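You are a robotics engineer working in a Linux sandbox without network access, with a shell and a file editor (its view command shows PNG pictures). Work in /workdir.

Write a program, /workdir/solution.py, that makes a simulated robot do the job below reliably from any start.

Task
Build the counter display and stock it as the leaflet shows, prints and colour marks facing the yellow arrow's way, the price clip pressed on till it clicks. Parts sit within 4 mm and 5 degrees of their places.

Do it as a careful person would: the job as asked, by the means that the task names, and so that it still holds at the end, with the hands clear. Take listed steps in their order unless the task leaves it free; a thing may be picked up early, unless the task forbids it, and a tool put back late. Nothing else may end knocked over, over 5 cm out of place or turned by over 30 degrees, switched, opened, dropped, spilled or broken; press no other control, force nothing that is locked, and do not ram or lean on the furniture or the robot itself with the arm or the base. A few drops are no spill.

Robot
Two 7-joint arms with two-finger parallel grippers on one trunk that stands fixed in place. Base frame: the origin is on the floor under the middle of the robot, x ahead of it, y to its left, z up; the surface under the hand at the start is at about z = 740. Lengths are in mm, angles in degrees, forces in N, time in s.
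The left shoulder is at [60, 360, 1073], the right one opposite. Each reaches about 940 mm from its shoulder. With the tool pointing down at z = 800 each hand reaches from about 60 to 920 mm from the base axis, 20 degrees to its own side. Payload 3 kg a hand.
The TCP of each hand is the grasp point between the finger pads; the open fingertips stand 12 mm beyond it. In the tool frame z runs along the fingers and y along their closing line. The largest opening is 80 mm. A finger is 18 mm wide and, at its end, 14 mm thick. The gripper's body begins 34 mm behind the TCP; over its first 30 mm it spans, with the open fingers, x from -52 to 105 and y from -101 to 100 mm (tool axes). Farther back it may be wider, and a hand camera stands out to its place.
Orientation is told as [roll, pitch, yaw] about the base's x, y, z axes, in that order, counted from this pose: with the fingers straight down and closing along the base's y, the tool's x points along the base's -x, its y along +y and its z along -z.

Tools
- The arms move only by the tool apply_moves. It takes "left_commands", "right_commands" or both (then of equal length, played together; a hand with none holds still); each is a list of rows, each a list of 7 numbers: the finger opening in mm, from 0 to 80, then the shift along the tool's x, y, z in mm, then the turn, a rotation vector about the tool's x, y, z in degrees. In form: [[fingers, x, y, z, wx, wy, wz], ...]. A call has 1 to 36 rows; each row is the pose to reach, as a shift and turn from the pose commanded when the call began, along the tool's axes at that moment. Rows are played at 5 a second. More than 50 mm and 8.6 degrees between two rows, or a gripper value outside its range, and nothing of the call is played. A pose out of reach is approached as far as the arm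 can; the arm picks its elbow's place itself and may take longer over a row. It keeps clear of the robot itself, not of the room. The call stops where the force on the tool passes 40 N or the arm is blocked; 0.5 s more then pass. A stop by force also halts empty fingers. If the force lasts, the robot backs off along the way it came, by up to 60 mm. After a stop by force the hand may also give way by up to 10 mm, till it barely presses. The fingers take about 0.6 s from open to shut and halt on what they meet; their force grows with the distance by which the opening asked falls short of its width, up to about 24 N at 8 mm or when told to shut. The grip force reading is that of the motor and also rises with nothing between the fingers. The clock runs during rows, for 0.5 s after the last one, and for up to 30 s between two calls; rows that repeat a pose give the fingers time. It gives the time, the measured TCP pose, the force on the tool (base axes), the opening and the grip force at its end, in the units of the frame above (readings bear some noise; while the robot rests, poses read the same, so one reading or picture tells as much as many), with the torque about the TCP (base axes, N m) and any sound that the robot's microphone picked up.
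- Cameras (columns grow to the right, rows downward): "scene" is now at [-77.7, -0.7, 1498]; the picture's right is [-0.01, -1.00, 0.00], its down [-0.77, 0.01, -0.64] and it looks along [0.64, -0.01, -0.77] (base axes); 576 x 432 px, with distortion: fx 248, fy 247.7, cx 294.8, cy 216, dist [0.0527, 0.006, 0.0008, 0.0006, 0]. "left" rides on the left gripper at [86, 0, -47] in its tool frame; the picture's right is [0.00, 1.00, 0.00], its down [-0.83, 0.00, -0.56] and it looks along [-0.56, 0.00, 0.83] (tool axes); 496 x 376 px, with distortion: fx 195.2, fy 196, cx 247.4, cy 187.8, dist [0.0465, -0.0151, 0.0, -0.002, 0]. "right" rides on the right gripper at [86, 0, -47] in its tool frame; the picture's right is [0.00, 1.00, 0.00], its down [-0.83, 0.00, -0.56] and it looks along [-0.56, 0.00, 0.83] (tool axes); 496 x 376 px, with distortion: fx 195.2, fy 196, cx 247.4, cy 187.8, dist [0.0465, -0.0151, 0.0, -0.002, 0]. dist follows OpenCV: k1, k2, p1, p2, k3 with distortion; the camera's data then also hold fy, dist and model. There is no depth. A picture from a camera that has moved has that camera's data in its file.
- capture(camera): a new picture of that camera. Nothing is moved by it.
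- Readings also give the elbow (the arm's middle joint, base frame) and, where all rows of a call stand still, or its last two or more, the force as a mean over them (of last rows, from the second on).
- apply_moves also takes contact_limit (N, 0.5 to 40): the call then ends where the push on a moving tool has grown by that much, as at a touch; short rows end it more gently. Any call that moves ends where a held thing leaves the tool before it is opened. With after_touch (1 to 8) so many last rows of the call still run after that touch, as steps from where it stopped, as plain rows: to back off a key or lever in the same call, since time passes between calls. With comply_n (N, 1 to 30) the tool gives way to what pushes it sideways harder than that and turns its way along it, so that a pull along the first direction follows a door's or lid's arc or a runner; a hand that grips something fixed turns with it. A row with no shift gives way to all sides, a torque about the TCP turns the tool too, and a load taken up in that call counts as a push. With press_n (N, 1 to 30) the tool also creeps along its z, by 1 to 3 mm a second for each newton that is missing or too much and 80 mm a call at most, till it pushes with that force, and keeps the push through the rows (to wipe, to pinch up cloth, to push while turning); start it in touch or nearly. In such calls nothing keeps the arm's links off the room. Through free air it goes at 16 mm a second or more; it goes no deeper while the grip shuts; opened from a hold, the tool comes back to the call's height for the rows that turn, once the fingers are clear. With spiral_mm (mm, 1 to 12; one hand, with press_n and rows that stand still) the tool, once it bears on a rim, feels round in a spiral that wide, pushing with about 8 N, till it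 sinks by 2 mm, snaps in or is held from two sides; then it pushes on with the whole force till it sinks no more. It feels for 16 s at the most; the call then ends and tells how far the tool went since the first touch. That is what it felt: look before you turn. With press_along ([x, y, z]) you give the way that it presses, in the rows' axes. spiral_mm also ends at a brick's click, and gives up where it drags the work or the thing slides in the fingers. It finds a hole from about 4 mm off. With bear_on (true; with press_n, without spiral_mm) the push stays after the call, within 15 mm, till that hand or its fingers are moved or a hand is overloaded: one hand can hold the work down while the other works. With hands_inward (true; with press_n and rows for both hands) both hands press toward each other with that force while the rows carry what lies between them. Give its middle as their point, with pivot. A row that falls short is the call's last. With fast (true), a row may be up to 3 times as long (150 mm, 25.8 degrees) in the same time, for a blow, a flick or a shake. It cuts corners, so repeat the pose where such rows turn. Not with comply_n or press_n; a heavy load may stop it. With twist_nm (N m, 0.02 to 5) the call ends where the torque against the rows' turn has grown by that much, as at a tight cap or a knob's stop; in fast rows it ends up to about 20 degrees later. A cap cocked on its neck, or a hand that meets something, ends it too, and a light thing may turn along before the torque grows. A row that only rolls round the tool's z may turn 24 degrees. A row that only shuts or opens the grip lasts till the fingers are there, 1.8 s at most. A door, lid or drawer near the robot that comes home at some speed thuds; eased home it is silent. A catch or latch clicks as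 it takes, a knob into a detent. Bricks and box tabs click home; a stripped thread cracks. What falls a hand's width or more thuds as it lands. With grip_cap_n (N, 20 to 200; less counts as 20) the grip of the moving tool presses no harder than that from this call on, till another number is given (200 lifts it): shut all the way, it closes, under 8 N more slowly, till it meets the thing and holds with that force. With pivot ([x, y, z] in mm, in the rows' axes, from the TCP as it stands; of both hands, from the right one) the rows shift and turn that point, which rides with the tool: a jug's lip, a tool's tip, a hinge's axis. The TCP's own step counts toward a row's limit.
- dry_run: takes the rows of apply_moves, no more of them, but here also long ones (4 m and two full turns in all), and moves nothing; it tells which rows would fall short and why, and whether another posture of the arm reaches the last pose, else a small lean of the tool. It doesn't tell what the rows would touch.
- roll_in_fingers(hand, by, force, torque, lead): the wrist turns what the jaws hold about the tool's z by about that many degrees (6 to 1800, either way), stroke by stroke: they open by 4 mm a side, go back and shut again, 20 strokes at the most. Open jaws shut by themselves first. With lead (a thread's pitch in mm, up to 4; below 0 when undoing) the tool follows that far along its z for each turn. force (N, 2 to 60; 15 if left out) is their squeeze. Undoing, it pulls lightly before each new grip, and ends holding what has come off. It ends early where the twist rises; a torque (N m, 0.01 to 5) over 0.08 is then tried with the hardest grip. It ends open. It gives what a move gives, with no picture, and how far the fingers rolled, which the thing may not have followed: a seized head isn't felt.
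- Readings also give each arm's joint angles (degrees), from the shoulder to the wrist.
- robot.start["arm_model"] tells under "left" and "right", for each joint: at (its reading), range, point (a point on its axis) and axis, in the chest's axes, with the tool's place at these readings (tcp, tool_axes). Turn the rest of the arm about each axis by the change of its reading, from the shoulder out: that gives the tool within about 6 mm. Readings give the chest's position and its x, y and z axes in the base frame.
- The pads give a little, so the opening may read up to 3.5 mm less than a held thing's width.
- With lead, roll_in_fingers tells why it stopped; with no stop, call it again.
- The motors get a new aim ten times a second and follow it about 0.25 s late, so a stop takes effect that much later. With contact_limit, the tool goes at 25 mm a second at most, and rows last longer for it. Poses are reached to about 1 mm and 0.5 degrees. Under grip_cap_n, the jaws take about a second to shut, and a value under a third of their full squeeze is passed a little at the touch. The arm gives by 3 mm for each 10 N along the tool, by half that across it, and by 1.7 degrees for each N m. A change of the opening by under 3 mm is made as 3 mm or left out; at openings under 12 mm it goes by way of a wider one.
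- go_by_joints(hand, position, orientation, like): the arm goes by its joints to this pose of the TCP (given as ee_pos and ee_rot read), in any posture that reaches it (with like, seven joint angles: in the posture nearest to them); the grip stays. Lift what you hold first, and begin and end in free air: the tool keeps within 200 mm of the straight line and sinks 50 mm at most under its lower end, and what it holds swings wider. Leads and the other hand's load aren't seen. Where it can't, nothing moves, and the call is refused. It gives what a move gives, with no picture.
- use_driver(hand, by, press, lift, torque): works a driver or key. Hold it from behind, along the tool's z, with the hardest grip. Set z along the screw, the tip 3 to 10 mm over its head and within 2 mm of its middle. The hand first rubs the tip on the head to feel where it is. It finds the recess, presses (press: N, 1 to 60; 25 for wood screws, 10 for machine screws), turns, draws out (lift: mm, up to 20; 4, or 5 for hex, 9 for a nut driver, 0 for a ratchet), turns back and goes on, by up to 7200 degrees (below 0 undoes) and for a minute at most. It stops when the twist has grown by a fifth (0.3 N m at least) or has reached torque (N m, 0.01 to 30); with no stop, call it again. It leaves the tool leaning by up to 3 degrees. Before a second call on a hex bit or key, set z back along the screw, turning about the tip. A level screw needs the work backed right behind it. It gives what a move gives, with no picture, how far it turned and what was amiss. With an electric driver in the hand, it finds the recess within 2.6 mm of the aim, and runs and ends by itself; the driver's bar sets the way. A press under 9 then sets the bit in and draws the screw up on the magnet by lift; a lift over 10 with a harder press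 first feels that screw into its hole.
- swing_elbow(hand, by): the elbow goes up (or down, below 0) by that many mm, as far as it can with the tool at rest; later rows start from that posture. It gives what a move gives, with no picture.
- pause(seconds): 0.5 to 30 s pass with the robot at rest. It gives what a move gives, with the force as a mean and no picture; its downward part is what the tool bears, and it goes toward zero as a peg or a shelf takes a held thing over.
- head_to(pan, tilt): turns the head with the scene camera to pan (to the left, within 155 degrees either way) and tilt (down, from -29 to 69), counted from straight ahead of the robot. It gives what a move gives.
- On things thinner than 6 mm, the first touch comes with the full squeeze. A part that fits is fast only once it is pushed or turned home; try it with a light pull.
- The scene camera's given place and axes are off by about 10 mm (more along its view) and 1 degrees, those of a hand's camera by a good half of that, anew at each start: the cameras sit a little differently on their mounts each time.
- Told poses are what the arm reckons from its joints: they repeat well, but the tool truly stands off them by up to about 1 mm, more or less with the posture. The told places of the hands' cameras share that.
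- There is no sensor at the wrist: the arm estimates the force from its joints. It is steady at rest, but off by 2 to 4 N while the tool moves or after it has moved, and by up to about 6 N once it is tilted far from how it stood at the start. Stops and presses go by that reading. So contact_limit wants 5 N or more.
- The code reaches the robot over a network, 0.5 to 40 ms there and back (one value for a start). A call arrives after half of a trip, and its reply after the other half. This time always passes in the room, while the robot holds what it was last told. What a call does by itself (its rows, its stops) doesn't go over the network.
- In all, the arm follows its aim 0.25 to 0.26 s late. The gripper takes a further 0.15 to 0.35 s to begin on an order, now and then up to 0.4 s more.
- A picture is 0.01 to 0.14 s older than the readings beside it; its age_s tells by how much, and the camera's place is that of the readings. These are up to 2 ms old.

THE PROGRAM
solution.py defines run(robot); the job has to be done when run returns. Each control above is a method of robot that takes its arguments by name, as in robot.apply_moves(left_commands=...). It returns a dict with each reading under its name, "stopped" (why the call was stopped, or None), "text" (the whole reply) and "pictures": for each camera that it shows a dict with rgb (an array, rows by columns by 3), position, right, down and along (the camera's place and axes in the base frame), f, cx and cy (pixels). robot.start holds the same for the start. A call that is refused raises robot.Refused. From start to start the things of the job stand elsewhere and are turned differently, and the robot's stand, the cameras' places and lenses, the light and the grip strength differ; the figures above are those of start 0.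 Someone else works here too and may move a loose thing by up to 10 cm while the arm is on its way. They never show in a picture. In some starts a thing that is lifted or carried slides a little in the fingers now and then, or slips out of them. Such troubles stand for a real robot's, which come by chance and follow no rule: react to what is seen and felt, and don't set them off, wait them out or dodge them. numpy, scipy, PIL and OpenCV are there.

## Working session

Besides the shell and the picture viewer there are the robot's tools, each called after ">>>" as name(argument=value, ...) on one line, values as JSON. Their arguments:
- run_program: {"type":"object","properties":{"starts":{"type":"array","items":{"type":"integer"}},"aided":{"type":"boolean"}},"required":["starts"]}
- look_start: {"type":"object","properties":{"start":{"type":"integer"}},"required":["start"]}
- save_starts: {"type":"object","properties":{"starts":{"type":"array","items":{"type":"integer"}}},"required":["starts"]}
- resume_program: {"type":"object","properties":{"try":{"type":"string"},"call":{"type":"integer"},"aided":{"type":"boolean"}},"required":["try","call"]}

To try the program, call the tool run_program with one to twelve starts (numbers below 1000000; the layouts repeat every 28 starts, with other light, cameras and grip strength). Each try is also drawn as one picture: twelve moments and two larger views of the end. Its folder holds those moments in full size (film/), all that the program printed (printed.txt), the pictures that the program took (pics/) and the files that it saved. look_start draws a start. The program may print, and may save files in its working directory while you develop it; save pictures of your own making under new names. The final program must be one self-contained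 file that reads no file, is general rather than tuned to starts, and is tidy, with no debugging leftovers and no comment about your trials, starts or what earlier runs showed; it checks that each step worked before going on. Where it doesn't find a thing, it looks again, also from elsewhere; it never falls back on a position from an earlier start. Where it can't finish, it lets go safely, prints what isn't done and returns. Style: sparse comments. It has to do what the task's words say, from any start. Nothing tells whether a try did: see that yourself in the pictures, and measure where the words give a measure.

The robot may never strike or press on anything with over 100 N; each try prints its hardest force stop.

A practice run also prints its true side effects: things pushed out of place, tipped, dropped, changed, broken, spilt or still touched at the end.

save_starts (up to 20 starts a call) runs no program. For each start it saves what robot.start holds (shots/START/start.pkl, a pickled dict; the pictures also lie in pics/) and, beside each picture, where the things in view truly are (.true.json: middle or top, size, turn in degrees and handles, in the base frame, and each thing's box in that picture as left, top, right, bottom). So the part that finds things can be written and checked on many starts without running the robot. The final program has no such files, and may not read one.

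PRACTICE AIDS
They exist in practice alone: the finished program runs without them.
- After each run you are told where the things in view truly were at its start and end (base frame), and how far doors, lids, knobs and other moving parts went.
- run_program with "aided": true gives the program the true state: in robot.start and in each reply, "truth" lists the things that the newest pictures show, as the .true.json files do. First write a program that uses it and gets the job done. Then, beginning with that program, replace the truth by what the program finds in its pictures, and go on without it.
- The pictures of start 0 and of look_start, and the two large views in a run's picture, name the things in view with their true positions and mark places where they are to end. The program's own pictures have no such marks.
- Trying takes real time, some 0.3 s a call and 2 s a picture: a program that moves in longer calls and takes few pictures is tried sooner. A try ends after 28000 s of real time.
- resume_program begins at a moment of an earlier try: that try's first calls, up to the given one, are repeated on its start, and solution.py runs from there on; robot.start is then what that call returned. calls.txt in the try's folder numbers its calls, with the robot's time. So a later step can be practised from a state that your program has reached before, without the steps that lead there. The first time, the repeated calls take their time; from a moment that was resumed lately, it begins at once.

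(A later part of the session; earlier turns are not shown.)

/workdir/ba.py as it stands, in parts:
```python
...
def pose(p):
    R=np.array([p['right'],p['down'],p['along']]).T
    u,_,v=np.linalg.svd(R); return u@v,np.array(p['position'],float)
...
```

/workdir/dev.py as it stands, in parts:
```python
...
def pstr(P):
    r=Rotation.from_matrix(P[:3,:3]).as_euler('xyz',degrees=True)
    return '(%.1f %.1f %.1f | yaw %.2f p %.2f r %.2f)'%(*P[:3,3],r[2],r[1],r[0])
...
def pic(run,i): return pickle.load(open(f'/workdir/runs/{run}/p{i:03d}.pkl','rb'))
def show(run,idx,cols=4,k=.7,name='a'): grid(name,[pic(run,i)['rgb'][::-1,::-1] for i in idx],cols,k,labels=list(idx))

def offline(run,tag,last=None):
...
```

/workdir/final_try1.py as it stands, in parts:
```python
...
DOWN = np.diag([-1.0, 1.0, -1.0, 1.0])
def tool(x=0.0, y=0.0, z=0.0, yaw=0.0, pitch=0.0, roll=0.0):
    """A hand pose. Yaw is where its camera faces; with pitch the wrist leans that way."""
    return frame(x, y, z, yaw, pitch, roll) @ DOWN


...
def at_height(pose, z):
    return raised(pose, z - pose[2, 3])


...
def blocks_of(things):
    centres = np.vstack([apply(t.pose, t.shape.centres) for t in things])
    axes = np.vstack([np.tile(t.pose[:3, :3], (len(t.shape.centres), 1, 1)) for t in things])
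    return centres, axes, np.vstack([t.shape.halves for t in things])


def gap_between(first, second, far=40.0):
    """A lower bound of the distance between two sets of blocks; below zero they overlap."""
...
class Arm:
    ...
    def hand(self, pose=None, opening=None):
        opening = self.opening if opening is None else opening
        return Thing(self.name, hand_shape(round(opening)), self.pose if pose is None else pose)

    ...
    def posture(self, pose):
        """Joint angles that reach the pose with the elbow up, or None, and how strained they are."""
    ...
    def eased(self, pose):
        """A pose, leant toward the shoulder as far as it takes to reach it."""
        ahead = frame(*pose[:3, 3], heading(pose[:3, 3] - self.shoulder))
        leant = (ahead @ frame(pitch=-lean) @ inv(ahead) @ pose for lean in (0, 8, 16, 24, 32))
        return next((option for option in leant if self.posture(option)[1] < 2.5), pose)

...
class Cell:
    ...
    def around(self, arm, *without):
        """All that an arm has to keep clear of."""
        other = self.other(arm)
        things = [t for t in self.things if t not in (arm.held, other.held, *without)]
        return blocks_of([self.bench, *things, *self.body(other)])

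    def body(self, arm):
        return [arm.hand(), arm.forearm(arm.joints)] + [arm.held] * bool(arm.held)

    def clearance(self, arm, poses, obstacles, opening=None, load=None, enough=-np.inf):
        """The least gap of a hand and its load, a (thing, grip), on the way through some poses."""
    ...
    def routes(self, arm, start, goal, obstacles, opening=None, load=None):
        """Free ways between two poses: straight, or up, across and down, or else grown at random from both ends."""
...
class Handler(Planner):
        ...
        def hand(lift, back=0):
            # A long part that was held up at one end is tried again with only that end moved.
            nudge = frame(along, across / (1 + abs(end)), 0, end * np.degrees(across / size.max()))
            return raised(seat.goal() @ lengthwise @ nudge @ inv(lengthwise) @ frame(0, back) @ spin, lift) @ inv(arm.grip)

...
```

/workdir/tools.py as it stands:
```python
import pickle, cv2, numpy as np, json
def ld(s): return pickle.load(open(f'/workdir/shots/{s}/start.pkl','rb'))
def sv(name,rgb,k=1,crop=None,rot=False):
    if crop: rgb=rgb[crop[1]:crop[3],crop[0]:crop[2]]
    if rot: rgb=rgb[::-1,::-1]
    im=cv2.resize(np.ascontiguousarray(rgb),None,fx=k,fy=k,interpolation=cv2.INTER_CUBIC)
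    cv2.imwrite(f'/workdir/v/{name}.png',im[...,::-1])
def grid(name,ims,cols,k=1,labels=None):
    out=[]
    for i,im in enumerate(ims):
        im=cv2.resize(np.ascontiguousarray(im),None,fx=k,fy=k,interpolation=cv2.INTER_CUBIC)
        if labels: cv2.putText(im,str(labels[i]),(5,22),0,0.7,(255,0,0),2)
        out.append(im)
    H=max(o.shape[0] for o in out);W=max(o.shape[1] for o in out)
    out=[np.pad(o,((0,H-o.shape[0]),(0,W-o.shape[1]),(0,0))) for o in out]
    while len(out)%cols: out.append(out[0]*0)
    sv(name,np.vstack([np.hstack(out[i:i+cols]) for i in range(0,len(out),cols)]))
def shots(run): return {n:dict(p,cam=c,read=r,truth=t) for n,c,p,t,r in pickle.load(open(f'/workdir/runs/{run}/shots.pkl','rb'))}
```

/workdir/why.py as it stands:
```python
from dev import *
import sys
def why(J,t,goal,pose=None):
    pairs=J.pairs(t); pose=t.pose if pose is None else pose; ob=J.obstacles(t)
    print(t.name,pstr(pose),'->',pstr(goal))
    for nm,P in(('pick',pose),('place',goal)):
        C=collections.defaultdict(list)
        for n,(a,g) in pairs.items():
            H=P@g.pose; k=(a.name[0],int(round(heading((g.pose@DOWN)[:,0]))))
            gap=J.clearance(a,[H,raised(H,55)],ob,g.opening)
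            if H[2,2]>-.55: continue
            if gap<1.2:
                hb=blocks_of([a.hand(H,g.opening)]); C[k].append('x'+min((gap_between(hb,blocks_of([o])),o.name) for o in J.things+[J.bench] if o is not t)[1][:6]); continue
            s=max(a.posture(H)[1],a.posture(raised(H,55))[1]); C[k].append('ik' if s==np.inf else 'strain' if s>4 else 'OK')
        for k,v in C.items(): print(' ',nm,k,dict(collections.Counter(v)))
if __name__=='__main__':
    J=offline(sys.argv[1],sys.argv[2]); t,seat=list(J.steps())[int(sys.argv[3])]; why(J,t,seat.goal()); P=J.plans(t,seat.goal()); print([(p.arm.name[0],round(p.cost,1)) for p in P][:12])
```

```bash
cd /workdir && python an.py 034_start5; ls runs/034_start5 | grep state; python why.py 034_start5 104 4
```

```text
##### 034_start5
  0 clip @48 | FAIL Trouble('the right hand finds no place to look from') aim_at:1247 < look:1250 < examine:1559 < look_for:1628 < install:2459 < t420; DROP; plan clip right 3.6; rechk 0 0 0 0 0 0 0.00; MOVED the clip is not where it was; plan clip right 3.6; rechk 0 0 0 0 0 0 0.00; MOVED the clip is not where it was; plan clip right 3.5; rechk 0 0 0 0 0 0 0.00; MOVED the clip is not where it was; plan clip right 3.6; rechk 0 0 0 0
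  1 near wing @239 | no watcher
  2 far wing @263 | no watcher
  3 brace @289 | no watcher
  4 lip balm tier @331 | FAIL Trouble('the green serum is not to be seen') look_for:1631 < install:2459 < run:2562 t896; DROP
state_0.pkl
state_1.pkl
state_100.pkl
state_104.pkl
state_2.pkl
state_3.pkl
state_4.pkl
lip balm tier (711.5 -309.8 749.0 | yaw -89.99 p 0.00 r 0.00) -> (611.8 0.4 780.0 | yaw -101.85 p 0.00 r 0.00)
  pick ('l', 0) {'ik': 5, 'xcream ': 14, 'xfar wi': 2}
  pick ('l', 180) {'ik': 5, 'xcream ': 11, 'xfar wi': 3, 'xyellow': 2}
  pick ('l', 90) {'ik': 5, 'xyellow': 1}
  pick ('l', -90) {'ik': 6}
  pick ('r', 0) {'OK': 5, 'xcream ': 14, 'xfar wi': 2}
  pick ('r', 180) {'OK': 5, 'xcream ': 11, 'xfar wi': 3, 'xyellow': 2}
  pick ('r', 90) {'OK': 5, 'xyellow': 1}
  pick ('r', -90) {'OK': 6}
  place ('l', 0) {'OK': 18, 'xfar wi': 2, 'xnear w': 1}
  place ('l', 180) {'OK': 18, 'xnear w': 2, 'xfar wi': 1}
  place ('l', 90) {'OK': 6}
  place ('l', -90) {'OK': 6}
  place ('r', 0) {'OK': 18, 'xfar wi': 2, 'xnear w': 1}
  place ('r', 180) {'OK': 18, 'xnear w': 2, 'xfar wi': 1}
  place ('r', 90) {'OK': 6}
  place ('r', -90) {'OK': 6}
[('r', np.float64(1.4)), ('r', np.float64(1.8)), ('r', np.float64(1.8)), ('r', np.float64(2.7)), ('r', np.float64(2.7)), ('r', np.float64(3.8)), ('r', np.float64(3.9)), ('r', np.float64(4.1)), ('r', np.float64(4.8)), ('r', np.float64(5.1)), ('r', np.float64(20.5)), ('r', np.float64(20.5))]
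```

```bash
cd /workdir && grep -n "== step" runs/034_start5/log.txt; awk '/== step 4/,0' runs/034_start5/log.txt | cut -c1-260 | head -60; echo; awk '/== step 6/,0' runs/034_start26/log.txt | grep -v "dry every" | cut -c1-200 | head -30
```

```text
106:== step 0 clip call 48
383:== step 1 near wing call 239
419:== step 2 far wing call 263
457:== step 3 brace call 289
513:== step 4 lip balm tier call 331
== step 4 lip balm tier call 331
#332 dry every row is in reach
#333 apply l t601 n26 [430.4, 570.2, 1139.2] [0.0, 0.1, -0.1] w 22.2 F [0.5, -1.9, 2.2]  
#334 dry every row is in reach
  plan green serum left 4.4 (0.0 0.0 70.5 | 0.0 -30.0 0.0) of 272
#335 apply l t632 n2 [430.4, 570.3, 1139.1] [0.0, 0.1, -0.1] w 32.2 F [0.5, -1.8, 2.1]  
#336 dry every row is in reach
#337 apply l t638 n24 [575.7, -342.5, 870.0] [-42.8, -29.9, 0.1] w 32.2 F [1.7, -1.6, 1.6]  
#338 capture left -> p073
  recheck green serum 0.51 [ 0.2 -1.1  0.   0.   0.  -0.1]
  search green serum [(1207, 0.54), (1201, 0.53)]
#339 apply l t639 n1 [576.9, -342.6, 846.1] [-42.8, -29.9, 0.2] w 32.2 F [1.6, -2.8, 1.2]  
#340 apply l t643 n17 [577.0, -342.2, 819.5] [-42.8, -29.9, 0.1] w 32.2 F [2.1, -2.6, 2.6] {'contact_limit': 8} 
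#341 apply l t644 n2 [577.0, -342.2, 819.7] [-42.5, -30.2, -0.3] w 16.8 F [1.9, -2.9, 2.3]  
#342 apply l t646 n4 [576.7, -342.2, 833.1] [-42.5, -30.1, -0.3] w 16.8 F [2.7, -2.8, -0.6] {'contact_limit': 20} 
#343 apply l t651 n7 [576.8, -342.0, 932.9] [-42.6, -30.1, -0.3] w 16.8 F [3.0, -1.0, -0.8]  
  DROP green serum (576.6 -342.3 862.2 | -42.8 0.1 -0.3)
#344 apply l t652 n2 [576.7, -342.1, 933.1] [-42.5, -30.2, -0.4] w 24.8 F [2.8, -1.3, 0.1]   heard: thud
#345 apply l t654 n2 [576.6, -342.1, 933.1] [-42.5, -30.2, -0.4] w 0.0 F [2.6, -1.2, 0.2]  
  MOVED the green serum has left the fingers
#346 dry every row is in reach
#347 apply l t659 n23 [430.6, 570.7, 1139.7] [-0.1, -0.2, 0.1] w 0.0 F [1.3, -2.4, 0.8]  
#348 swing r t662 n0 [400.7, -695.9, 936.9] [-0.2, 12.1, 0.2] w 79.6 F [-0.3, 0.6, -0.8] {'hand': 'right', 'by': 200} 
#349 swing r t665 n0 [400.7, -695.9, 936.9] [-0.2, 12.1, 0.2] w 79.6 F [-0.3, 0.6, -0.8] {'hand': 'right', 'by': 200} 
#350 swing r t668 n0 [400.7, -695.9, 936.9] [-0.2, 12.1, 0.2] w 79.6 F [-0.3, 0.6, -0.9] {'hand': 'right', 'by': 200} 
#351 swing r t671 n0 [400.7, -695.9, 936.9] [-0.2, 12.1, 0.2] w 79.6 F [-0.3, 0.5, -0.8] {'hand': 'right', 'by': 200} 
#352 swing r t675 n0 [400.7, -695.9, 936.9] [-0.2, 12.1, 0.2] w 79.6 F [-0.2, 0.6, -0.8] {'hand': 'right', 'by': 200} 
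#353 swing r t678 n0 [400.7, -695.9, 936.9] [-0.2, 12.1, 0.2] w 79.6 F [-0.3, 0.6, -0.9] {'hand': 'right', 'by': 200} 
#354 swing r t681 n0 [400.7, -695.9, 936.9] [-0.2, 12.1, 0.2] w 79.6 F [-0.3, 0.6, -0.8] {'hand': 'right', 'by': 200} 
#355 swing r t684 n0 [400.7, -695.9, 936.9] [-0.2, 12.1, 0.2] w 79.6 F [-0.3, 0.6, -0.7] {'hand': 'right', 'by': 200} 
#356 swing r t688 n0 [400.7, -695.9, 936.9] [-0.2, 12.1, 0.2] w 79.6 F [-0.2, 0.5, -0.8] {'hand': 'right', 'by': 200} 
#357 swing r t692 n0 [400.7, -695.9, 936.9] [-0.2, 12.1, 0.2] w 79.6 F [-0.2, 0.6, -0.8] {'hand': 'right', 'by': 200} 
#358 swing r t695 n0 [400.7, -695.9, 936.9] [-0.2, 12.1, 0.2] w 79.6 F [-0.2, 0.6, -0.8] {'hand': 'right', 'by': 200} 
#359 swing r t698 n0 [400.7, -695.9, 936.9] [-0.2, 12.1, 0.2] w 79.6 F [-0.2, 0.6, -0.8] {'hand': 'right', 'by': 200} 
#360 swing r t702 n0 [400.7, -695.9, 936.9] [-0.2, 12.1, 0.2] w 79.6 F [-0.2, 0.6, -0.8] {'hand': 'right', 'by': 200} 
#361 swing r t706 n0 [400.7, -695.9, 936.9] [-0.2, 12.1, 0.2] w 79.6 F [-0.2, 0.6, -0.7] {'hand': 'right', 'by': 200} 
#362 swing r t709 n0 [400.7, -695.9, 936.9] [-0.2, 12.1, 0.2] w 79.6 F [-0.2, 0.6, -0.8] {'hand': 'right', 'by': 200} 
#363 swing r t713 n0 [400.7, -695.9, 936.9] [-0.2, 12.1, 0.2] w 79.6 F [-0.2, 0.6, -0.8] {'hand': 'right', 'by': 200} 
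#364 swing r t716 n0 [400.7, -695.9, 936.9] [-0.2, 12.1, 0.2] w 79.6 F [-0.2, 0.6, -0.7] {'hand': 'right', 'by': 200} 
#365 swing r t719 n0 [400.7, -695.9, 936.9] [-0.2, 12.1, 0.2] w 79.6 F [-0.1, 0.7, -0.7] {'hand': 'right', 'by': 200} 
#366 swing r t723 n0 [400.7, -695.9, 936.9] [-0.2, 12.1, 0.2] w 79.6 F [-0.2, 0.6, -0.8] {'hand': 'right', 'by': 200} 
#367 swing r t726 n0 [400.7, -695.9, 936.9] [-0.2, 12.1, 0.2] w 79.6 F [-0.3, 0.6, -0.8] {'hand': 'right', 'by': 200} 
#368 swing r t730 n0 [400.7, -695.9, 936.9] [-0.2, 12.1, 0.2] w 79.6 F [-0.2, 0.6, -0.8] {'hand': 'right', 'by': 200} 
#369 swing r t733 n0 [400.7, -695.9, 936.9] [-0.2, 12.1, 0.2] w 79.6 F [-0.2, 0.5, -0.8] {'hand': 'right', 'by': 200} 
#370 swing r t736 n0 [400.7, -695.9, 936.9] [-0.2, 12.1, 0.2] w 79.6 F [-0.2, 0.6, -0.8] {'hand': 'right', 'by': 200} 
#371 swing r t739 n0 [400.7, -695.9, 936.9] [-0.2, 12.1, 0.2] w 79.6 F [-0.2, 0.6, -0.8] {'hand': 'right', 'by': 200} 
#372 swing r t743 n0 [400.7, -695.9, 936.9] [-0.2, 12.1, 0.2] w 79.6 F [-0.2, 0.5, -0.8] {'hand': 'right', 'by': 200} 
#373 swing r t747 n0 [400.7, -695.9, 936.9] [-0.2, 12.1, 0.2] w 79.6 F [-0.3, 0.6, -0.9] {'hand': 'right', 'by': 200} 
#374 swing r t750 n0 [400.7, -695.9, 936.9] [-0.2, 12.1, 0.2] w 79.6 F [-0.2, 0.5, -0.9] {'hand': 'right', 'by': 200} 
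#375 swing r t754 n0 [400.7, -695.9, 936.9] [-0.2, 12.1, 0.2] w 79.6 F [-0.2, 0.6, -0.8] {'hand': 'right', 'by': 200} 
#376 swing r t758 n0 [400.7, -695.9, 936.9] [-0.2, 12.1, 0.2] w 79.6 F [-0.2, 0.6, -0.8] {'hand': 'right', 'by': 200} 
#377 swing r t762 n0 [400.7, -695.9, 936.9] [-0.2, 12.1, 0.2] w 79.6 F [-0.2, 0.6, -0.8] {'hand': 'right', 'by': 200} 
#378 swing r t766 n0 [400.7, -695.9, 936.9] [-0.2, 12.1, 0.2] w 79.6 F [-0.2, 0.7, -0.8] {'hand': 'right', 'by': 200} 
#379 swing r t770 n0 [400.7, -695.9, 936.9] [-0.2, 12.1, 0.2] w 79.6 F [-0.2, 0.6, -0.8] {'hand': 'right', 'by': 200} 
#380 swing r t774 n0 [400.7, -695.9, 936.9] [-0.2, 12.1, 0.2] w 79.6 F [-0.2, 0.7, -0.8] {'hand': 'right', 'by': 200} 
#381 swing r t777 n0 [400.7, -695.9, 936.9] [-0.2, 12.1, 0.2] w 79.6 F [-0.2, 0.6, -0.8] {'hand': 'right', 'by': 200} 
#382 swing r t781 n0 [400.7, -695.9, 936.9] [-0.2, 12.1, 0.2] w 79.6 F [-0.2, 0.6, -0.8] {'hand': 'right', 'by': 200} 
#383 swing r t785 n0 [400.7, -695.9, 936.9] [-0.2, 12.1, 0.2] w 79.6 F [-0.2, 0.7, -0.9] {'hand': 'right', 'by': 200} 
#384 swing r t790 n0 [400.7, -695.9, 936.9] [-0.2, 12.1, 0.2] w 79.6 F [-0.1, 0.7, -0.8] {'hand': 'right', 'by': 200} 
#385 swing r t793 n0 [400.7, -695.9, 936.9] [-0.2, 12.1, 0.2] w 79.6 F [-0.2, 0.8, -0.7] {'hand': 'right', 'by': 200} 

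== step 6 cream tier call 298
#300 apply l t519 n10 [429.8, 570.0, 1140.1] [-0.1, 0.0, 0.1] w 80.0 F [-1.0, 0.0, 1.5]  
  plan cream tier right 22.0 (33.0 0.0 24.0 | -90.0 -8.0 0.0) of 105
#302 apply r t520 n2 [679.7, 115.3, 889.5] [86.3, -0.1, -0.4] w 37.2 F [-0.4, 0.2, -0.4]  
#304 apply r t526 n26 [629.6, -234.1, 823.5] [178.8, -7.9, 0.2] w 37.2 F [0.0, 0.6, -0.2]  
#305 capture right -> p059
  recheck cream tier 0.77 [ 0.5 -0.1  0.   0.   0.   0.1]
  search cream tier [(13480, 0.77), (5984, 0.58), (5446, 0.53), (3858, 0.51)]
#306 apply r t527 n1 [629.3, -233.7, 800.9] [178.8, -7.9, 0.2] w 37.2 F [-0.9, 1.5, -0.3]  
#307 apply r t531 n15 [629.5, -234.6, 773.8] [178.7, -7.8, 0.2] w 37.2 F [-1.0, 0.6, 0.9] {'contact_limit': 8} 
#308 apply r t532 n2 [629.4, -234.6, 773.8] [179.2, -7.8, 0.2] w 27.8 F [-1.3, 1.1, -0.1]  
#309 apply r t533 n4 [628.6, -234.9, 786.9] [179.2, -7.9, 0.2] w 27.8 F [0.7, 1.9, -2.1] {'contact_limit': 20} 
#311 apply r t538 n21 [410.2, 87.2, 789.5] [180.0, -7.8, 0.1] w 27.5 F [-1.6, 0.5, -1.5]  
#312 capture right -> p060
  held still 0.90 0.17 0.74 slid 0.86 0.17 0.75 [-0.2  0.5  0.2  0.1 -0.8  0.1]
  sight cream tier [-0.2  0.6  0.2  0.2 -0.8  0.1] cream t 0.75/640
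#313 apply r t540 n1 [410.3, 87.2, 776.7] [180.0, -7.0, 0.0] w 27.5 F [-1.3, 1.0, 0.0]  
#314 apply r t542 n8 [410.0, 87.3, 761.0] [179.9, -7.0, 0.1] w 27.5 F [-2.0, 2.0, 0.5] {'contact_limit': 6} 
  set down cream tier left -4.0
#315 apply r t543 n2 [410.0, 87.3, 761.1] [179.9, -7.0, 0.1] w 37.5 F [-2.0, 1.9, 0.8]   heard: thud
#316 apply r t545 n2 [409.7, 87.2, 783.0] [179.9, -7.0, 0.1] w 37.5 F [-0.1, 0.3, -2.9] {'contact_limit': 12} 
#317 apply r t546 n3 [409.8, 87.7, 811.2] [179.9, -7.0, 0.1] w 37.5 F [-0.9, 1.0, -1.1]  
#319 apply r t551 n19 [426.6, -432.9, 1072.8] [37.4, -1.7, 0.1] w 37.5 F [-0.5, 1.8, -0.3]  
#320 apply r t553 n6 [430.6, -569.7, 1141.0] [0.0, 0.0, 0.1] w 37.5 F [-1.2, 1.9, -0.6]  
#321 go_by r t555 n0 [429.8, -569.8, 1140.1] [-0.1, -0.2, -0.1] w 37.5 F [-2.1, 1.1, -0.1] {'hand': 'right'} 
  plan cream tier left 1.0 (0.0 0.0 23.5 | 0.0 15.0 0.0) of 52
#323 apply l t556 n2 [430.1, 570.0, 1140.0] [-0.1, -0.1, 0.1] w 52.0 F [1.2, 1.7, 1.6]  
#325 apply l t560 n16 [410.6, 119.6, 813.1] [-90.0, 15.1, 0.0] w 52.0 F [0.6, -0.1, 3.5]  
#326 capture left -> p061
  recheck cream tier 0.19 [ 3.7 -1.7  0.   0.   0.   0.1]
```

```bash
cd /workdir && cat src/e_arm.py; sed -n 80,140p dev.py; cat devrun.py
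```

```text
# ---------------------------------------------------------------- the arms

CAMERA = np.array([86.0, 0.0, -47.0])
CAMERA_DIP = 56.0


class Arm:
    """One arm: its kinematics, its latest readings and what it holds."""

    def __init__(self, name, start):
        self.name, self.side = name, 1 if name == 'left' else -1
        model = start['arm_model'][name]
        chest, rest = np.eye(4), np.eye(4)
        chest[:3, :3], chest[:3, 3] = np.array(start['chest axes']).T, start['chest position']
        rest[:3, :3], rest[:3, 3] = np.array(model['tool_axes']).T, model['tcp']
        self.rest, self.zero = chest @ rest, np.array(model['at'])
        self.points, self.axes = apply(chest, model['point']), np.array(model['axis']) @ chest[:3, :3].T
        self.axes /= np.linalg.norm(self.axes, axis=1)[:, None]
        self.cross = np.cross(np.eye(3), self.axes[:, None])
        self.low, self.high = np.array(model['range']).T
        self.shoulder = self.points[0]
        self.mount = np.eye(4)
        self.held = self.grip = self.width = None
        self.asked = min(80.0, start[f'{name}_grip_width'])
        self.read(start)
        self.aim, self.moves = self.pose, 0
        self.camera = inv(self.pose) @ camera_pose(start['pictures'][name])

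    def read(self, reply):
        self.settle(tool(*reply[f'{self.name}_ee_pos'], *reply[f'{self.name}_ee_rot'][::-1]))
        self.joints = np.array(reply[f'{self.name}_joint angles'], float)
        self.opening = reply[f'{self.name}_grip_width']
        self.force = np.array(reply[f'{self.name}_wrist_force'], float)

    def settle(self, pose):
        self.pose = pose
        if self.held:
            self.held.pose = pose @ self.grip

    def release(self):
        thing, self.held = self.held, None
        thing.shape = thing.usual
        return thing

    def hand(self, pose=None, opening=None):
        opening = self.opening if opening is None else opening
        return Thing(self.name, hand_shape(round(opening)), self.pose if pose is None else pose)

    def links(self, joints):
        """The tool's pose and each joint's point and axis."""
        angle = np.radians(joints - self.zero)[:, None, None]
        turns = np.tile(np.eye(4), (7, 1, 1))
        turns[:, :3, :3] += np.sin(angle) * self.cross + (1 - np.cos(angle)) * self.cross @ self.cross
        turns[:, :3, 3] = self.points - (turns[:, :3, :3] @ self.points[..., None])[..., 0]
        for i in range(1, 7):
            turns[i] = turns[i - 1] @ turns[i]
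        spin = turns[:, :3, :3]
        return (turns[6] @ self.rest, (spin @ self.points[..., None])[..., 0] + turns[:, :3, 3],
                (spin @ self.axes[..., None])[..., 0])

    def forearm(self, joints, wrist=75):
        _, points, _ = self.links(joints)
        span = points[4] - points[3]
        length = np.linalg.norm(span)
        return Thing('forearm', forearm_shape(round(length), wrist),
                     frame(*points[3], heading(span), -np.degrees(np.arcsin(span[2] / length))))

    def angles(self, pose):
        """Yaw, pitch and roll of a hand pose, with the yaw wound as the last joint can take it."""
        turn = pose @ DOWN
        yaw, pitch, roll = heading(turn[:, 0]), heading([np.hypot(*turn[:2, 0]), -turn[2, 0]]), heading(turn[2, 2:0:-1])
        middle = heading(apply(pose, [0, 0, -150]) - self.shoulder) - 45 * self.side
        return np.array([middle + wrap(yaw - middle), pitch, roll])

    def posture(self, pose):
        """Joint angles that reach the pose with the elbow up, or None, and how strained they are."""
        ahead = heading(apply(pose, [0, 0, -150]) - self.shoulder)
        joints = np.array([-self.side * ahead, 15, 0, 110, 0, 60, self.side * (self.angles(pose)[0] - ahead)], float)
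        for _ in range(40):
            now, points, axes = self.links(joints)
            error = np.r_[(pose[:3, 3] - now[:3, 3]) / 300,
                          cv2.Rodrigues(pose[:3, :3] @ now[:3, :3].T)[0].ravel()]
            near = np.exp((self.low - joints) / 9), np.exp((joints - self.high) / 9)
            if np.abs(error).max() < 0.002:
                return joints, float((near[0] + near[1]).sum() * 4 + (joints[2] / 70) ** 2 + (joints[4] / 110) ** 2)
            jacobian = np.r_[np.cross(axes, now[:3, 3] - points).T / 300, axes.T]
            ease = 1 / (1 + 12 * (near[0] + near[1]))
            inverse = (jacobian * ease).T @ np.linalg.inv((jacobian * ease) @ jacobian.T + 1e-3 * np.eye(6))
            wish = 0.25 * (near[0] - near[1]) - 0.2 * np.radians(joints) * [0, 0, 1, 0, 0, 0, 0]
            step = np.degrees(inverse @ (error - jacobian @ wish) + wish)
            joints = np.clip(joints + step * min(1, 25 / np.abs(step).max()), self.low + 3, self.high - 3)
        return None, np.inf

    def eased(self, pose):
        """A pose, leant toward the shoulder as far as it takes to reach it."""
        ahead = frame(*pose[:3, 3], heading(pose[:3, 3] - self.shoulder))
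        leant = (ahead @ frame(pitch=-lean) @ inv(ahead) @ pose for lean in (0, 8, 16, 24, 32))
        return next((option for option in leant if self.posture(option)[1] < 2.5), pose)

    def steps(self, poses, length, turn):
        """The way through some poses, cut into steps no longer than these."""
        out = []
        for start, end in zip(poses, poses[1:]):
            first, last = self.angles(start), self.angles(end)
            count = int(np.ceil(max(np.linalg.norm(end[:3, 3] - start[:3, 3]) / length,
                                    np.abs(last - first).sum() / turn, 1e-3)))
            out += [tool(*(start[:3, 3] + s * (end[:3, 3] - start[:3, 3])), *(first + s * (last - first)))
                    for s in np.arange(1, count + 1) / count]
        return out


def watching(target, distance, azimuth, dip):
    """The hand pose whose camera looks at the target."""
    pose = tool(0, 0, 0, azimuth, dip - CAMERA_DIP)
    return shifted(pose, target - distance * frame(0, 0, 0, azimuth, dip)[:3, 0] - apply(pose, CAMERA))
def sight_state(run,n):
    """J, arm, hosts, views, truth for a dumped sight"""
    run=glob.glob(f'/workdir/runs/{run}*')[0]; d=pickle.load(open(f'{run}/sight_{n:03d}.pkl','rb')); J=offline(run.split('/')[-1],0); J.things=[]
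    for nm,p,h,pl in d['things']: J.put(J.part[nm],p,h and J.part[h],pl)
    arm=getattr(J,d['arm']); views=[]
    for a,p,j in zip(J.arms,d['poses'],d['joints']): a.pose,a.joints=p,j
    arm.held,arm.grip=J.part[d['held']],d['grip']
    if abs(d['shape']-1).max()>1e-6: arm.held.shape=joined((arm.held.usual,np.diag([*d['shape'],1])))
    for i in range(n-d['nv'],n):
        p=pickle.load(open(f'{run}/p{i:03d}.pkl','rb'))
        for a in J.arms: a.opening=p['read'][a.name+'_grip_width']
        a=getattr(J,p['cam']); o=J.other(a); views.append(View(p,a.name,a.mount,[a.hand(),o.hand(),o.forearm(o.joints)],J.table))
    return J,arm,[J.part[h] for h in d['hosts']],views,p['truth'],d
def zoom(v,things,others,at,w=60,k=4):
    c=v.project(at); x0,y0=int(np.clip(c[0]-w,0,v.size[0]-2*w)),int(np.clip(c[1]-w,0,v.size[1]-2*w))
    return overlay(v,things,others,k,(x0,y0,x0+2*w,y0+2*w))


# ---- dev wrapper
import warnings; warnings.filterwarnings('ignore','Gimbal')
import pickle as _pk, time as _tm
np.set_printoptions(precision=1,suppress=True,linewidth=200)
_LOG=open('log.txt','a')
def log(*a): print(*a,file=_LOG,flush=True)
def pstr(P):
    r=Rotation.from_matrix(P[:3,:3]).as_euler('xyz',degrees=True)
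    return '(%.1f %.1f %.1f | %.1f %.1f %.1f)'%(*P[:3,3],r[2],r[1],r[0])
class Spy:
    def __init__(s,r): s.r=r; s.start=r.start; s.Refused=r.Refused; s.n=0; s.last=r.start; s.np=0
    def fill(s):
        s.start=dict(s.start,pictures={h:s.r.capture(camera=h)['pictures'][h] for h in('left','right')}); return s
    def __getattr__(s,name):
        f=getattr(s.r,name)
        def g(**kw):
            t=_tm.time(); o=f(**kw); s.n+=1
            if name=='capture':
                p=dict(o['pictures'][kw['camera']]); p['rgb']=np.array(p['rgb']); p['cam']=kw['camera']; p['truth']=o.get('truth')
                p['read']={k:v for k,v in s.last.items() if k not in('pictures','text','truth')}
                _pk.dump(p,open('p%03d.pkl'%s.np,'wb')); log('#%d capture %s -> p%03d'%(s.n,kw['camera'],s.np)); s.np+=1
            elif name=='dry_run': log('#%d dry'%s.n,o['text'][:150].replace('\n',' '))
            else:
                s.last=o; h=kw.get('hand') or ('left' if 'left_commands' in kw else 'right')
                snd=[l for l in o['text'].split('\n') if l.startswith('heard')]
                log('#%d %s %s t%.0f n%d'%(s.n,name[:5],h[0],o['time'],len(kw.get(h+'_commands',[]))),o[h+'_ee_pos'],o[h+'_ee_rot'][::-1],'w',o[h+'_grip_width'],'F',o[h+'_wrist_force'],{k:v for k,v in kw.items() if 'commands' not in k and k not in('position','orientation','like')} or '',(o['stopped'] or '')[:STOPLEN],*snd)
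            return o
        return g
STOPLEN=60
```

```bash
cd /workdir && cat > t35.py <<'E'
from dev import *
J=offline('034_start5',104); a=J.right
print(pstr(a.aim@DOWN),pstr(a.pose@DOWN),J.bench.pose[:3,3], a.joints)
for t in J.things+[J.bench]+J.body(J.left):
    g=gap_between(blocks_of([a.hand(a.aim)]),blocks_of([t]),200)
    if g<100: print(t.name,g)
goal=tool(430,-570,1140)
ob=J.around(a)
print(J.clearance(a,[goal],ob), a.posture(goal), a.posture(a.aim))
for h in np.arange(950,1290,18):
    up=a.eased(at_height(a.aim,h)); print(h,round(J.clearance(a,[a.aim,up],ob),1),a.posture(up)[1])
t0=time.time(); print(len(list(itertools.islice(J.routes(a,a.aim,goal,ob),4))),time.time()-t0)
E
python t35.py; grep -n "def bench_shape" -A16 src/b_models.py; awk '/== step 0/,/== step 1/' runs/034_start5/log.txt | grep -v "dry every" | cut -c1-170 | grep -v swing | sed -n 8,75p
```

```text
(400.7 -695.8 937.2 | yaw -0.04 p 12.02 r 0.04) (400.8 -695.9 937.0 | yaw -0.20 p 12.10 r 0.20) [ 416.96 -309.72  740.  ] [-43.7   4.1   1.4 133.5 -10.1  52.  -35.2]
clip -28.89809832774588
40.0 (array([-29.58, -23.87,  -0.  , 133.06,   0.01,  70.81, -29.58]), 0.04334750104543893) (array([-40.54,   3.91,  -1.75, 133.69, -10.09,  51.79, -35.35]), 0.05490979046502817)
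950 -32.8 0.05195042507750323
968 -32.9 0.04757317277025552
986 -32.4 0.04302974230860884
1004 -32.7 0.03850060067874477
1022 -32.2 0.034103545491837285
1040 -32.4 0.029939206816993885
1058 -32.5 0.026086567078717586
1076 -32.3 0.02260094887998814
1094 -32.4 0.019259232884815833
1112 -32.2 0.016592793971878565
1130 -32.3 0.014251514495629
1148 -32.4 0.012301438550708473
1166 -32.3 0.01071390107038811
1184 -32.3 0.009453986097637621
1202 -32.2 0.0084862380240112
1220 -32.3 0.00777789717875333
1238 -32.4 0.0073018076107531985
1256 -32.3 0.007039305321231902
1274 -32.3 0.006983632571330833
0 0.7674527168273926
122:def bench_shape():
123-    """The table top, its bin, the shelves and the wall, from the table's near edge before the tray."""
124-    return Shape([box(-90, 1300, -1000, 1400, -80, 0, 'table'), box(170, 620, 860, 1250, 0, 110, 'white'),
125-                  box(520, 1300, -1000, 1400, 615, 1200, 'white'), box(780, 1300, -1000, 1400, 0, 615, 'white')])
126-
127-
128-def joined(*parts):
129-    """One shape of several, each given with its pose."""
130-    return Shape([prism.moved(pose) for shape, pose in parts for prism in shape.prisms])
131-
132-
133-@functools.cache
134-def forearm_shape(length, wrist):
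135-    return Shape([box(-60, length + 60, -75, 75, -70, 70, 'hand'), box(length - 150, length + 45, -wrist, wrist, -50, 50, 'hand')])
136-
137-
138-PALM = [(-23, 23, -102, 102, -70, -34), (-28, 28, -99, 99, -125, -70), (-53, -23, -18, 18, -84, -44),
#56 apply l t88 n1 [634.8, 297.8, 868.0] [-8.9, 0.0, -0.1] w 21.8 F [1.6, -1.1, 1.9]  
#57 apply l t92 n17 [635.1, 298.3, 840.6] [-8.9, 0.0, -0.1] w 21.8 F [1.5, -1.6, 2.7] {'contact_limit': 8} 
#58 apply l t94 n2 [635.1, 298.3, 840.5] [-8.4, 0.0, -0.1] w 3.4 F [0.9, -1.7, 2.7]  
#59 apply l t99 n22 [535.8, 312.7, 840.5] [-8.4, 0.0, 0.4] w 3.4 F [1.4, -0.8, 1.6] {'contact_limit': 18} 
#60 apply l t100 n2 [536.0, 312.7, 840.6] [-8.4, 0.0, 0.4] w 3.4 F [1.4, -0.9, 1.5]  
#61 apply l t101 n2 [536.0, 312.7, 840.6] [-8.4, 0.0, 0.4] w 22.5 F [1.4, -0.8, 1.6]  
#62 apply l t102 n2 [535.7, 312.6, 862.5] [-8.4, 0.0, 0.3] w 22.5 F [0.3, 0.2, -0.8] {'contact_limit': 12} 
#63 apply l t104 n3 [535.8, 312.3, 890.7] [-8.4, 0.0, 0.4] w 22.5 F [1.3, -1.0, 0.2]  
  plan clip left 1.0 (0.0 0.0 -2.0 | 0.0 0.0 0.0) of 6
#65 apply l t105 n2 [535.9, 312.4, 890.7] [-8.4, 0.0, 0.4] w 26.6 F [1.4, -1.0, 0.2]  
#67 apply l t109 n15 [695.8, 197.4, 826.3] [-8.4, 0.0, 0.4] w 26.6 F [1.9, -1.5, 0.5]  
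#68 capture left -> p015
  recheck clip 0.86 [-0.1  0.4  0.1  0.3 -0.  -0. ]
#69 apply l t110 n1 [696.6, 197.4, 804.7] [-8.4, 0.0, 0.4] w 26.6 F [1.1, -0.6, 1.1]  
#70 apply l t113 n15 [695.6, 198.1, 776.5] [-8.9, 0.0, 0.4] w 26.6 F [1.2, -1.2, 2.1] {'contact_limit': 8} 
#71 apply l t114 n2 [695.6, 198.1, 776.4] [-8.9, -0.1, 0.4] w 10.2 F [1.3, -1.3, 2.0]  
#72 apply l t116 n4 [695.8, 198.2, 790.9] [-8.9, 0.0, 0.4] w 10.2 F [1.1, -1.5, 0.1] {'contact_limit': 20} 
#73 apply l t118 n10 [647.1, 127.5, 840.2] [-43.2, -0.2, 0.3] w 10.0 F [1.3, -0.7, 0.4]  
  DROP clip (647.2 127.4 842.6 | -43.2 -0.1 0.3)
#74 apply l t120 n2 [647.1, 127.4, 840.3] [-43.7, -0.2, 0.3] w 18.1 F [1.0, -1.0, 0.6]  
#75 apply l t121 n2 [647.1, 127.4, 840.3] [-43.7, -0.2, 0.3] w 0.0 F [1.1, -1.0, 0.6]  
  MOVED the clip has left the fingers
#76 apply l t122 n2 [647.1, 127.4, 840.3] [-43.7, -0.2, 0.3] w 80.0 F [0.9, -1.0, 0.6]  
#78 apply l t124 n7 [630.9, 187.8, 927.5] [-75.1, -1.1, 0.1] w 80.0 F [1.7, -2.1, 1.0]  
#79 capture left -> p016
#81 apply l t128 n15 [625.6, 121.4, 937.1] [15.1, 12.3, 0.2] w 80.0 F [1.2, -1.3, 0.0]  
#82 capture left -> p017
  search clip [(29, 0.31), (7, 0.29), (0, 0.0), (0, 0.0)]
  tumbled clip [(0, 0.09), (0, 0.0), (0, 0.0), (0, 0.0)]
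#84 apply l t135 n14 [578.9, 212.8, 936.6] [-75.2, 12.0, -0.3] w 80.0 F [1.2, -1.2, 0.7]  
#85 capture left -> p018
#87 apply l t139 n17 [589.6, 193.2, 989.1] [30.0, 24.1, 0.0] w 80.0 F [1.1, 0.4, -0.4]  
#88 capture left -> p019
  search clip [(13, 0.29), (9, 0.34), (0, 0.2), (0, 0.02)]
  tumbled clip [(397, 0.29), (201, 0.23), (157, 0.15), (0, 0.17)]
#90 apply r t147 n15 [561.9, -53.4, 937.3] [-15.2, 12.0, -0.1] w 80.0 F [0.0, -0.2, -1.2]  
#91 capture right -> p020
#93 apply r t150 n14 [578.9, -82.3, 937.0] [75.2, 12.1, 0.0] w 80.0 F [-0.9, 1.2, -0.1]  
#94 capture right -> p021
  search clip [(0, 0.18), (0, 0.08), (0, 0.0), (0, 0.0)]
  tumbled clip [(177, 0.19), (57, 0.06), (55, 0.06), (36, 0.06)]
#96 apply l t157 n9 [782.6, 189.9, 928.3] [0.0, -1.0, 0.2] w 80.0 F [0.2, -0.4, 0.8]  
#97 capture left -> p022
#99 apply l t159 n6 [790.8, 158.9, 927.9] [29.9, -0.9, 0.1] w 80.0 F [1.1, 0.2, 1.4]  
#100 capture left -> p023
  search clip [(0, 0.24), (0, 0.17), (0, 0.07), (0, 0.04)]
  tumbled clip [(113, 0.27), (98, 0.29), (73, 0.29), (46, 0.2)]
#102 apply l t165 n15 [429.8, 570.3, 1139.1] [0.1, -0.4, -0.2] w 80.0 F [2.1, -0.2, 0.8]  
#104 apply r t169 n15 [784.2, -43.2, 927.4] [-15.1, -0.9, 0.2] w 80.0 F [-0.6, 0.2, -0.2]  
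#105 capture right -> p024
#107 apply r t172 n12 [813.2, -113.3, 927.3] [60.2, -1.0, 0.0] w 80.0 F [-0.4, -0.3, 0.6]  
#108 capture right -> p025
  search clip [(80, 0.4), (78, 0.37), (69, 0.3), (56, 0.27)]
  tumbled clip [(10, 0.12), (6, 0.09), (0, 0.09), (0, 0.13)]
#110 apply l t178 n9 [565.1, 451.8, 936.1] [-29.9, 11.9, 0.0] w 80.0 F [-0.7, -0.1, 1.1]  
#111 capture left -> p026
#113 apply l t182 n15 [553.7, 386.6, 927.1] [59.9, -1.1, 0.1] w 80.0 F [1.4, 0.7, 0.7]  
#114 capture left -> p027
  search clip [(22, 0.05), (22, 0.04), (17, 0.03), (16, 0.03)]
  tumbled clip [(190, 0.12), (161, 0.11), (99, 0.22), (82, 0.12)]
#116 apply l t190 n20 [791.2, 471.2, 927.0] [-30.2, -1.1, 0.0] w 80.0 F [0.0, -0.5, 1.5]  
#117 capture left -> p028
#119 apply l t195 n20 [813.7, 385.7, 927.2] [60.1, -0.9, -0.2] w 80.0 F [1.0, -1.1, 1.4]  
#120 capture left -> p029
  search clip [(334, 0.23), (294, 0.24), (109, 0.09), (57, 0.05)]
  tumbled clip [(29, 0.09), (2, 0.08), (0, 0.0), (0, 0.0)]
#122 apply r t202 n15 [565.3, -298.2, 937.4] [-29.8, 11.9, 0.0] w 80.0 F [-0.6, 2.4, -0.6]  
#123 capture right -> p030
```

```bash
cd /workdir && awk '/== step 0/,/== step 1/' runs/034_start5/log.txt | grep -E "found|MOVED|FAIL|plan" | cut -c1-150 | head -30; python - <<'E'
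from dev import *
show('034_start5',[16,17,18,19,20,21],3,1)
import json
print([ (t['name'],t['centre']) for t in (pic('034_start5',16)['truth'] or [])])
E
grep -i -A25 "truly\|true" runs/034_start5/printed.txt | head -5; ls runs/034_start5 | grep -v "^p[0-9]\|sight"
```

```text
  plan header left 3.2 (-20.0 0.0 92.0 | 0.0 0.0 0.0) of 180
  plan clip left 1.0 (0.0 0.0 -2.0 | 0.0 0.0 0.0) of 6
  MOVED the clip has left the fingers
  found clip 362 0.33 0.78 (785.1 -305.9 754.4 | -90.1 0.0 90.0) 
  found clip 1107 0.24 0.55 (418.0 -630.3 745.4 | -90.0 0.0 90.0) 
  found clip 1455 0.22 0.57 (417.6 -568.5 745.4 | -90.2 0.0 90.0) 
  plan clip right 3.6 (46.0 12.7 -7.2 | 165.0 0.0 90.0) of 13
  MOVED the clip is not where it was
  found clip 1076 0.22 0.56 (417.7 -629.7 745.4 | -90.0 0.0 90.0) 
  found clip 1563 0.24 0.67 (410.3 -576.7 745.4 | -90.1 0.0 90.0) 
  plan clip right 3.6 (46.0 12.7 -7.2 | 165.0 0.0 90.0) of 13
  MOVED the clip is not where it was
  found clip 1142 0.21 0.59 (417.8 -630.0 745.4 | -90.0 0.0 90.0) 
  found clip 1050 0.32 0.54 (417.6 -614.3 745.4 | -90.0 0.0 90.0) 
  plan clip right 3.5 (46.0 12.7 -7.2 | 165.0 0.0 90.0) of 13
  MOVED the clip is not where it was
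  found clip 3057 0.22 0.85 (383.9 -462.3 945.9 | 70.2 56.5 121.8) askew
  found clip 1244 0.27 0.58 (417.9 -630.2 745.4 | -89.9 0.0 90.0) 
  found clip 1317 0.27 0.53 (441.2 -576.4 745.4 | 89.8 0.0 90.0) 
  plan clip right 3.6 (46.0 12.7 -7.2 | 165.0 0.0 90.0) of 13
  MOVED the clip is not where it was
  found clip 1696 0.21 0.60 (398.3 -590.5 966.6 | -71.0 -60.7 48.3) askew
FAIL Trouble('the right hand finds no place to look from') aim_at:1247 < look:1250 < examine:1559 < look_for:1628 < install:2459 < run:2562
[]
calls.txt
film
film.png
log.txt
pics
printed.txt
solution.py
state_0.pkl
state_1.pkl
state_100.pkl
state_104.pkl
state_2.pkl
state_3.pkl
state_4.pkl
```

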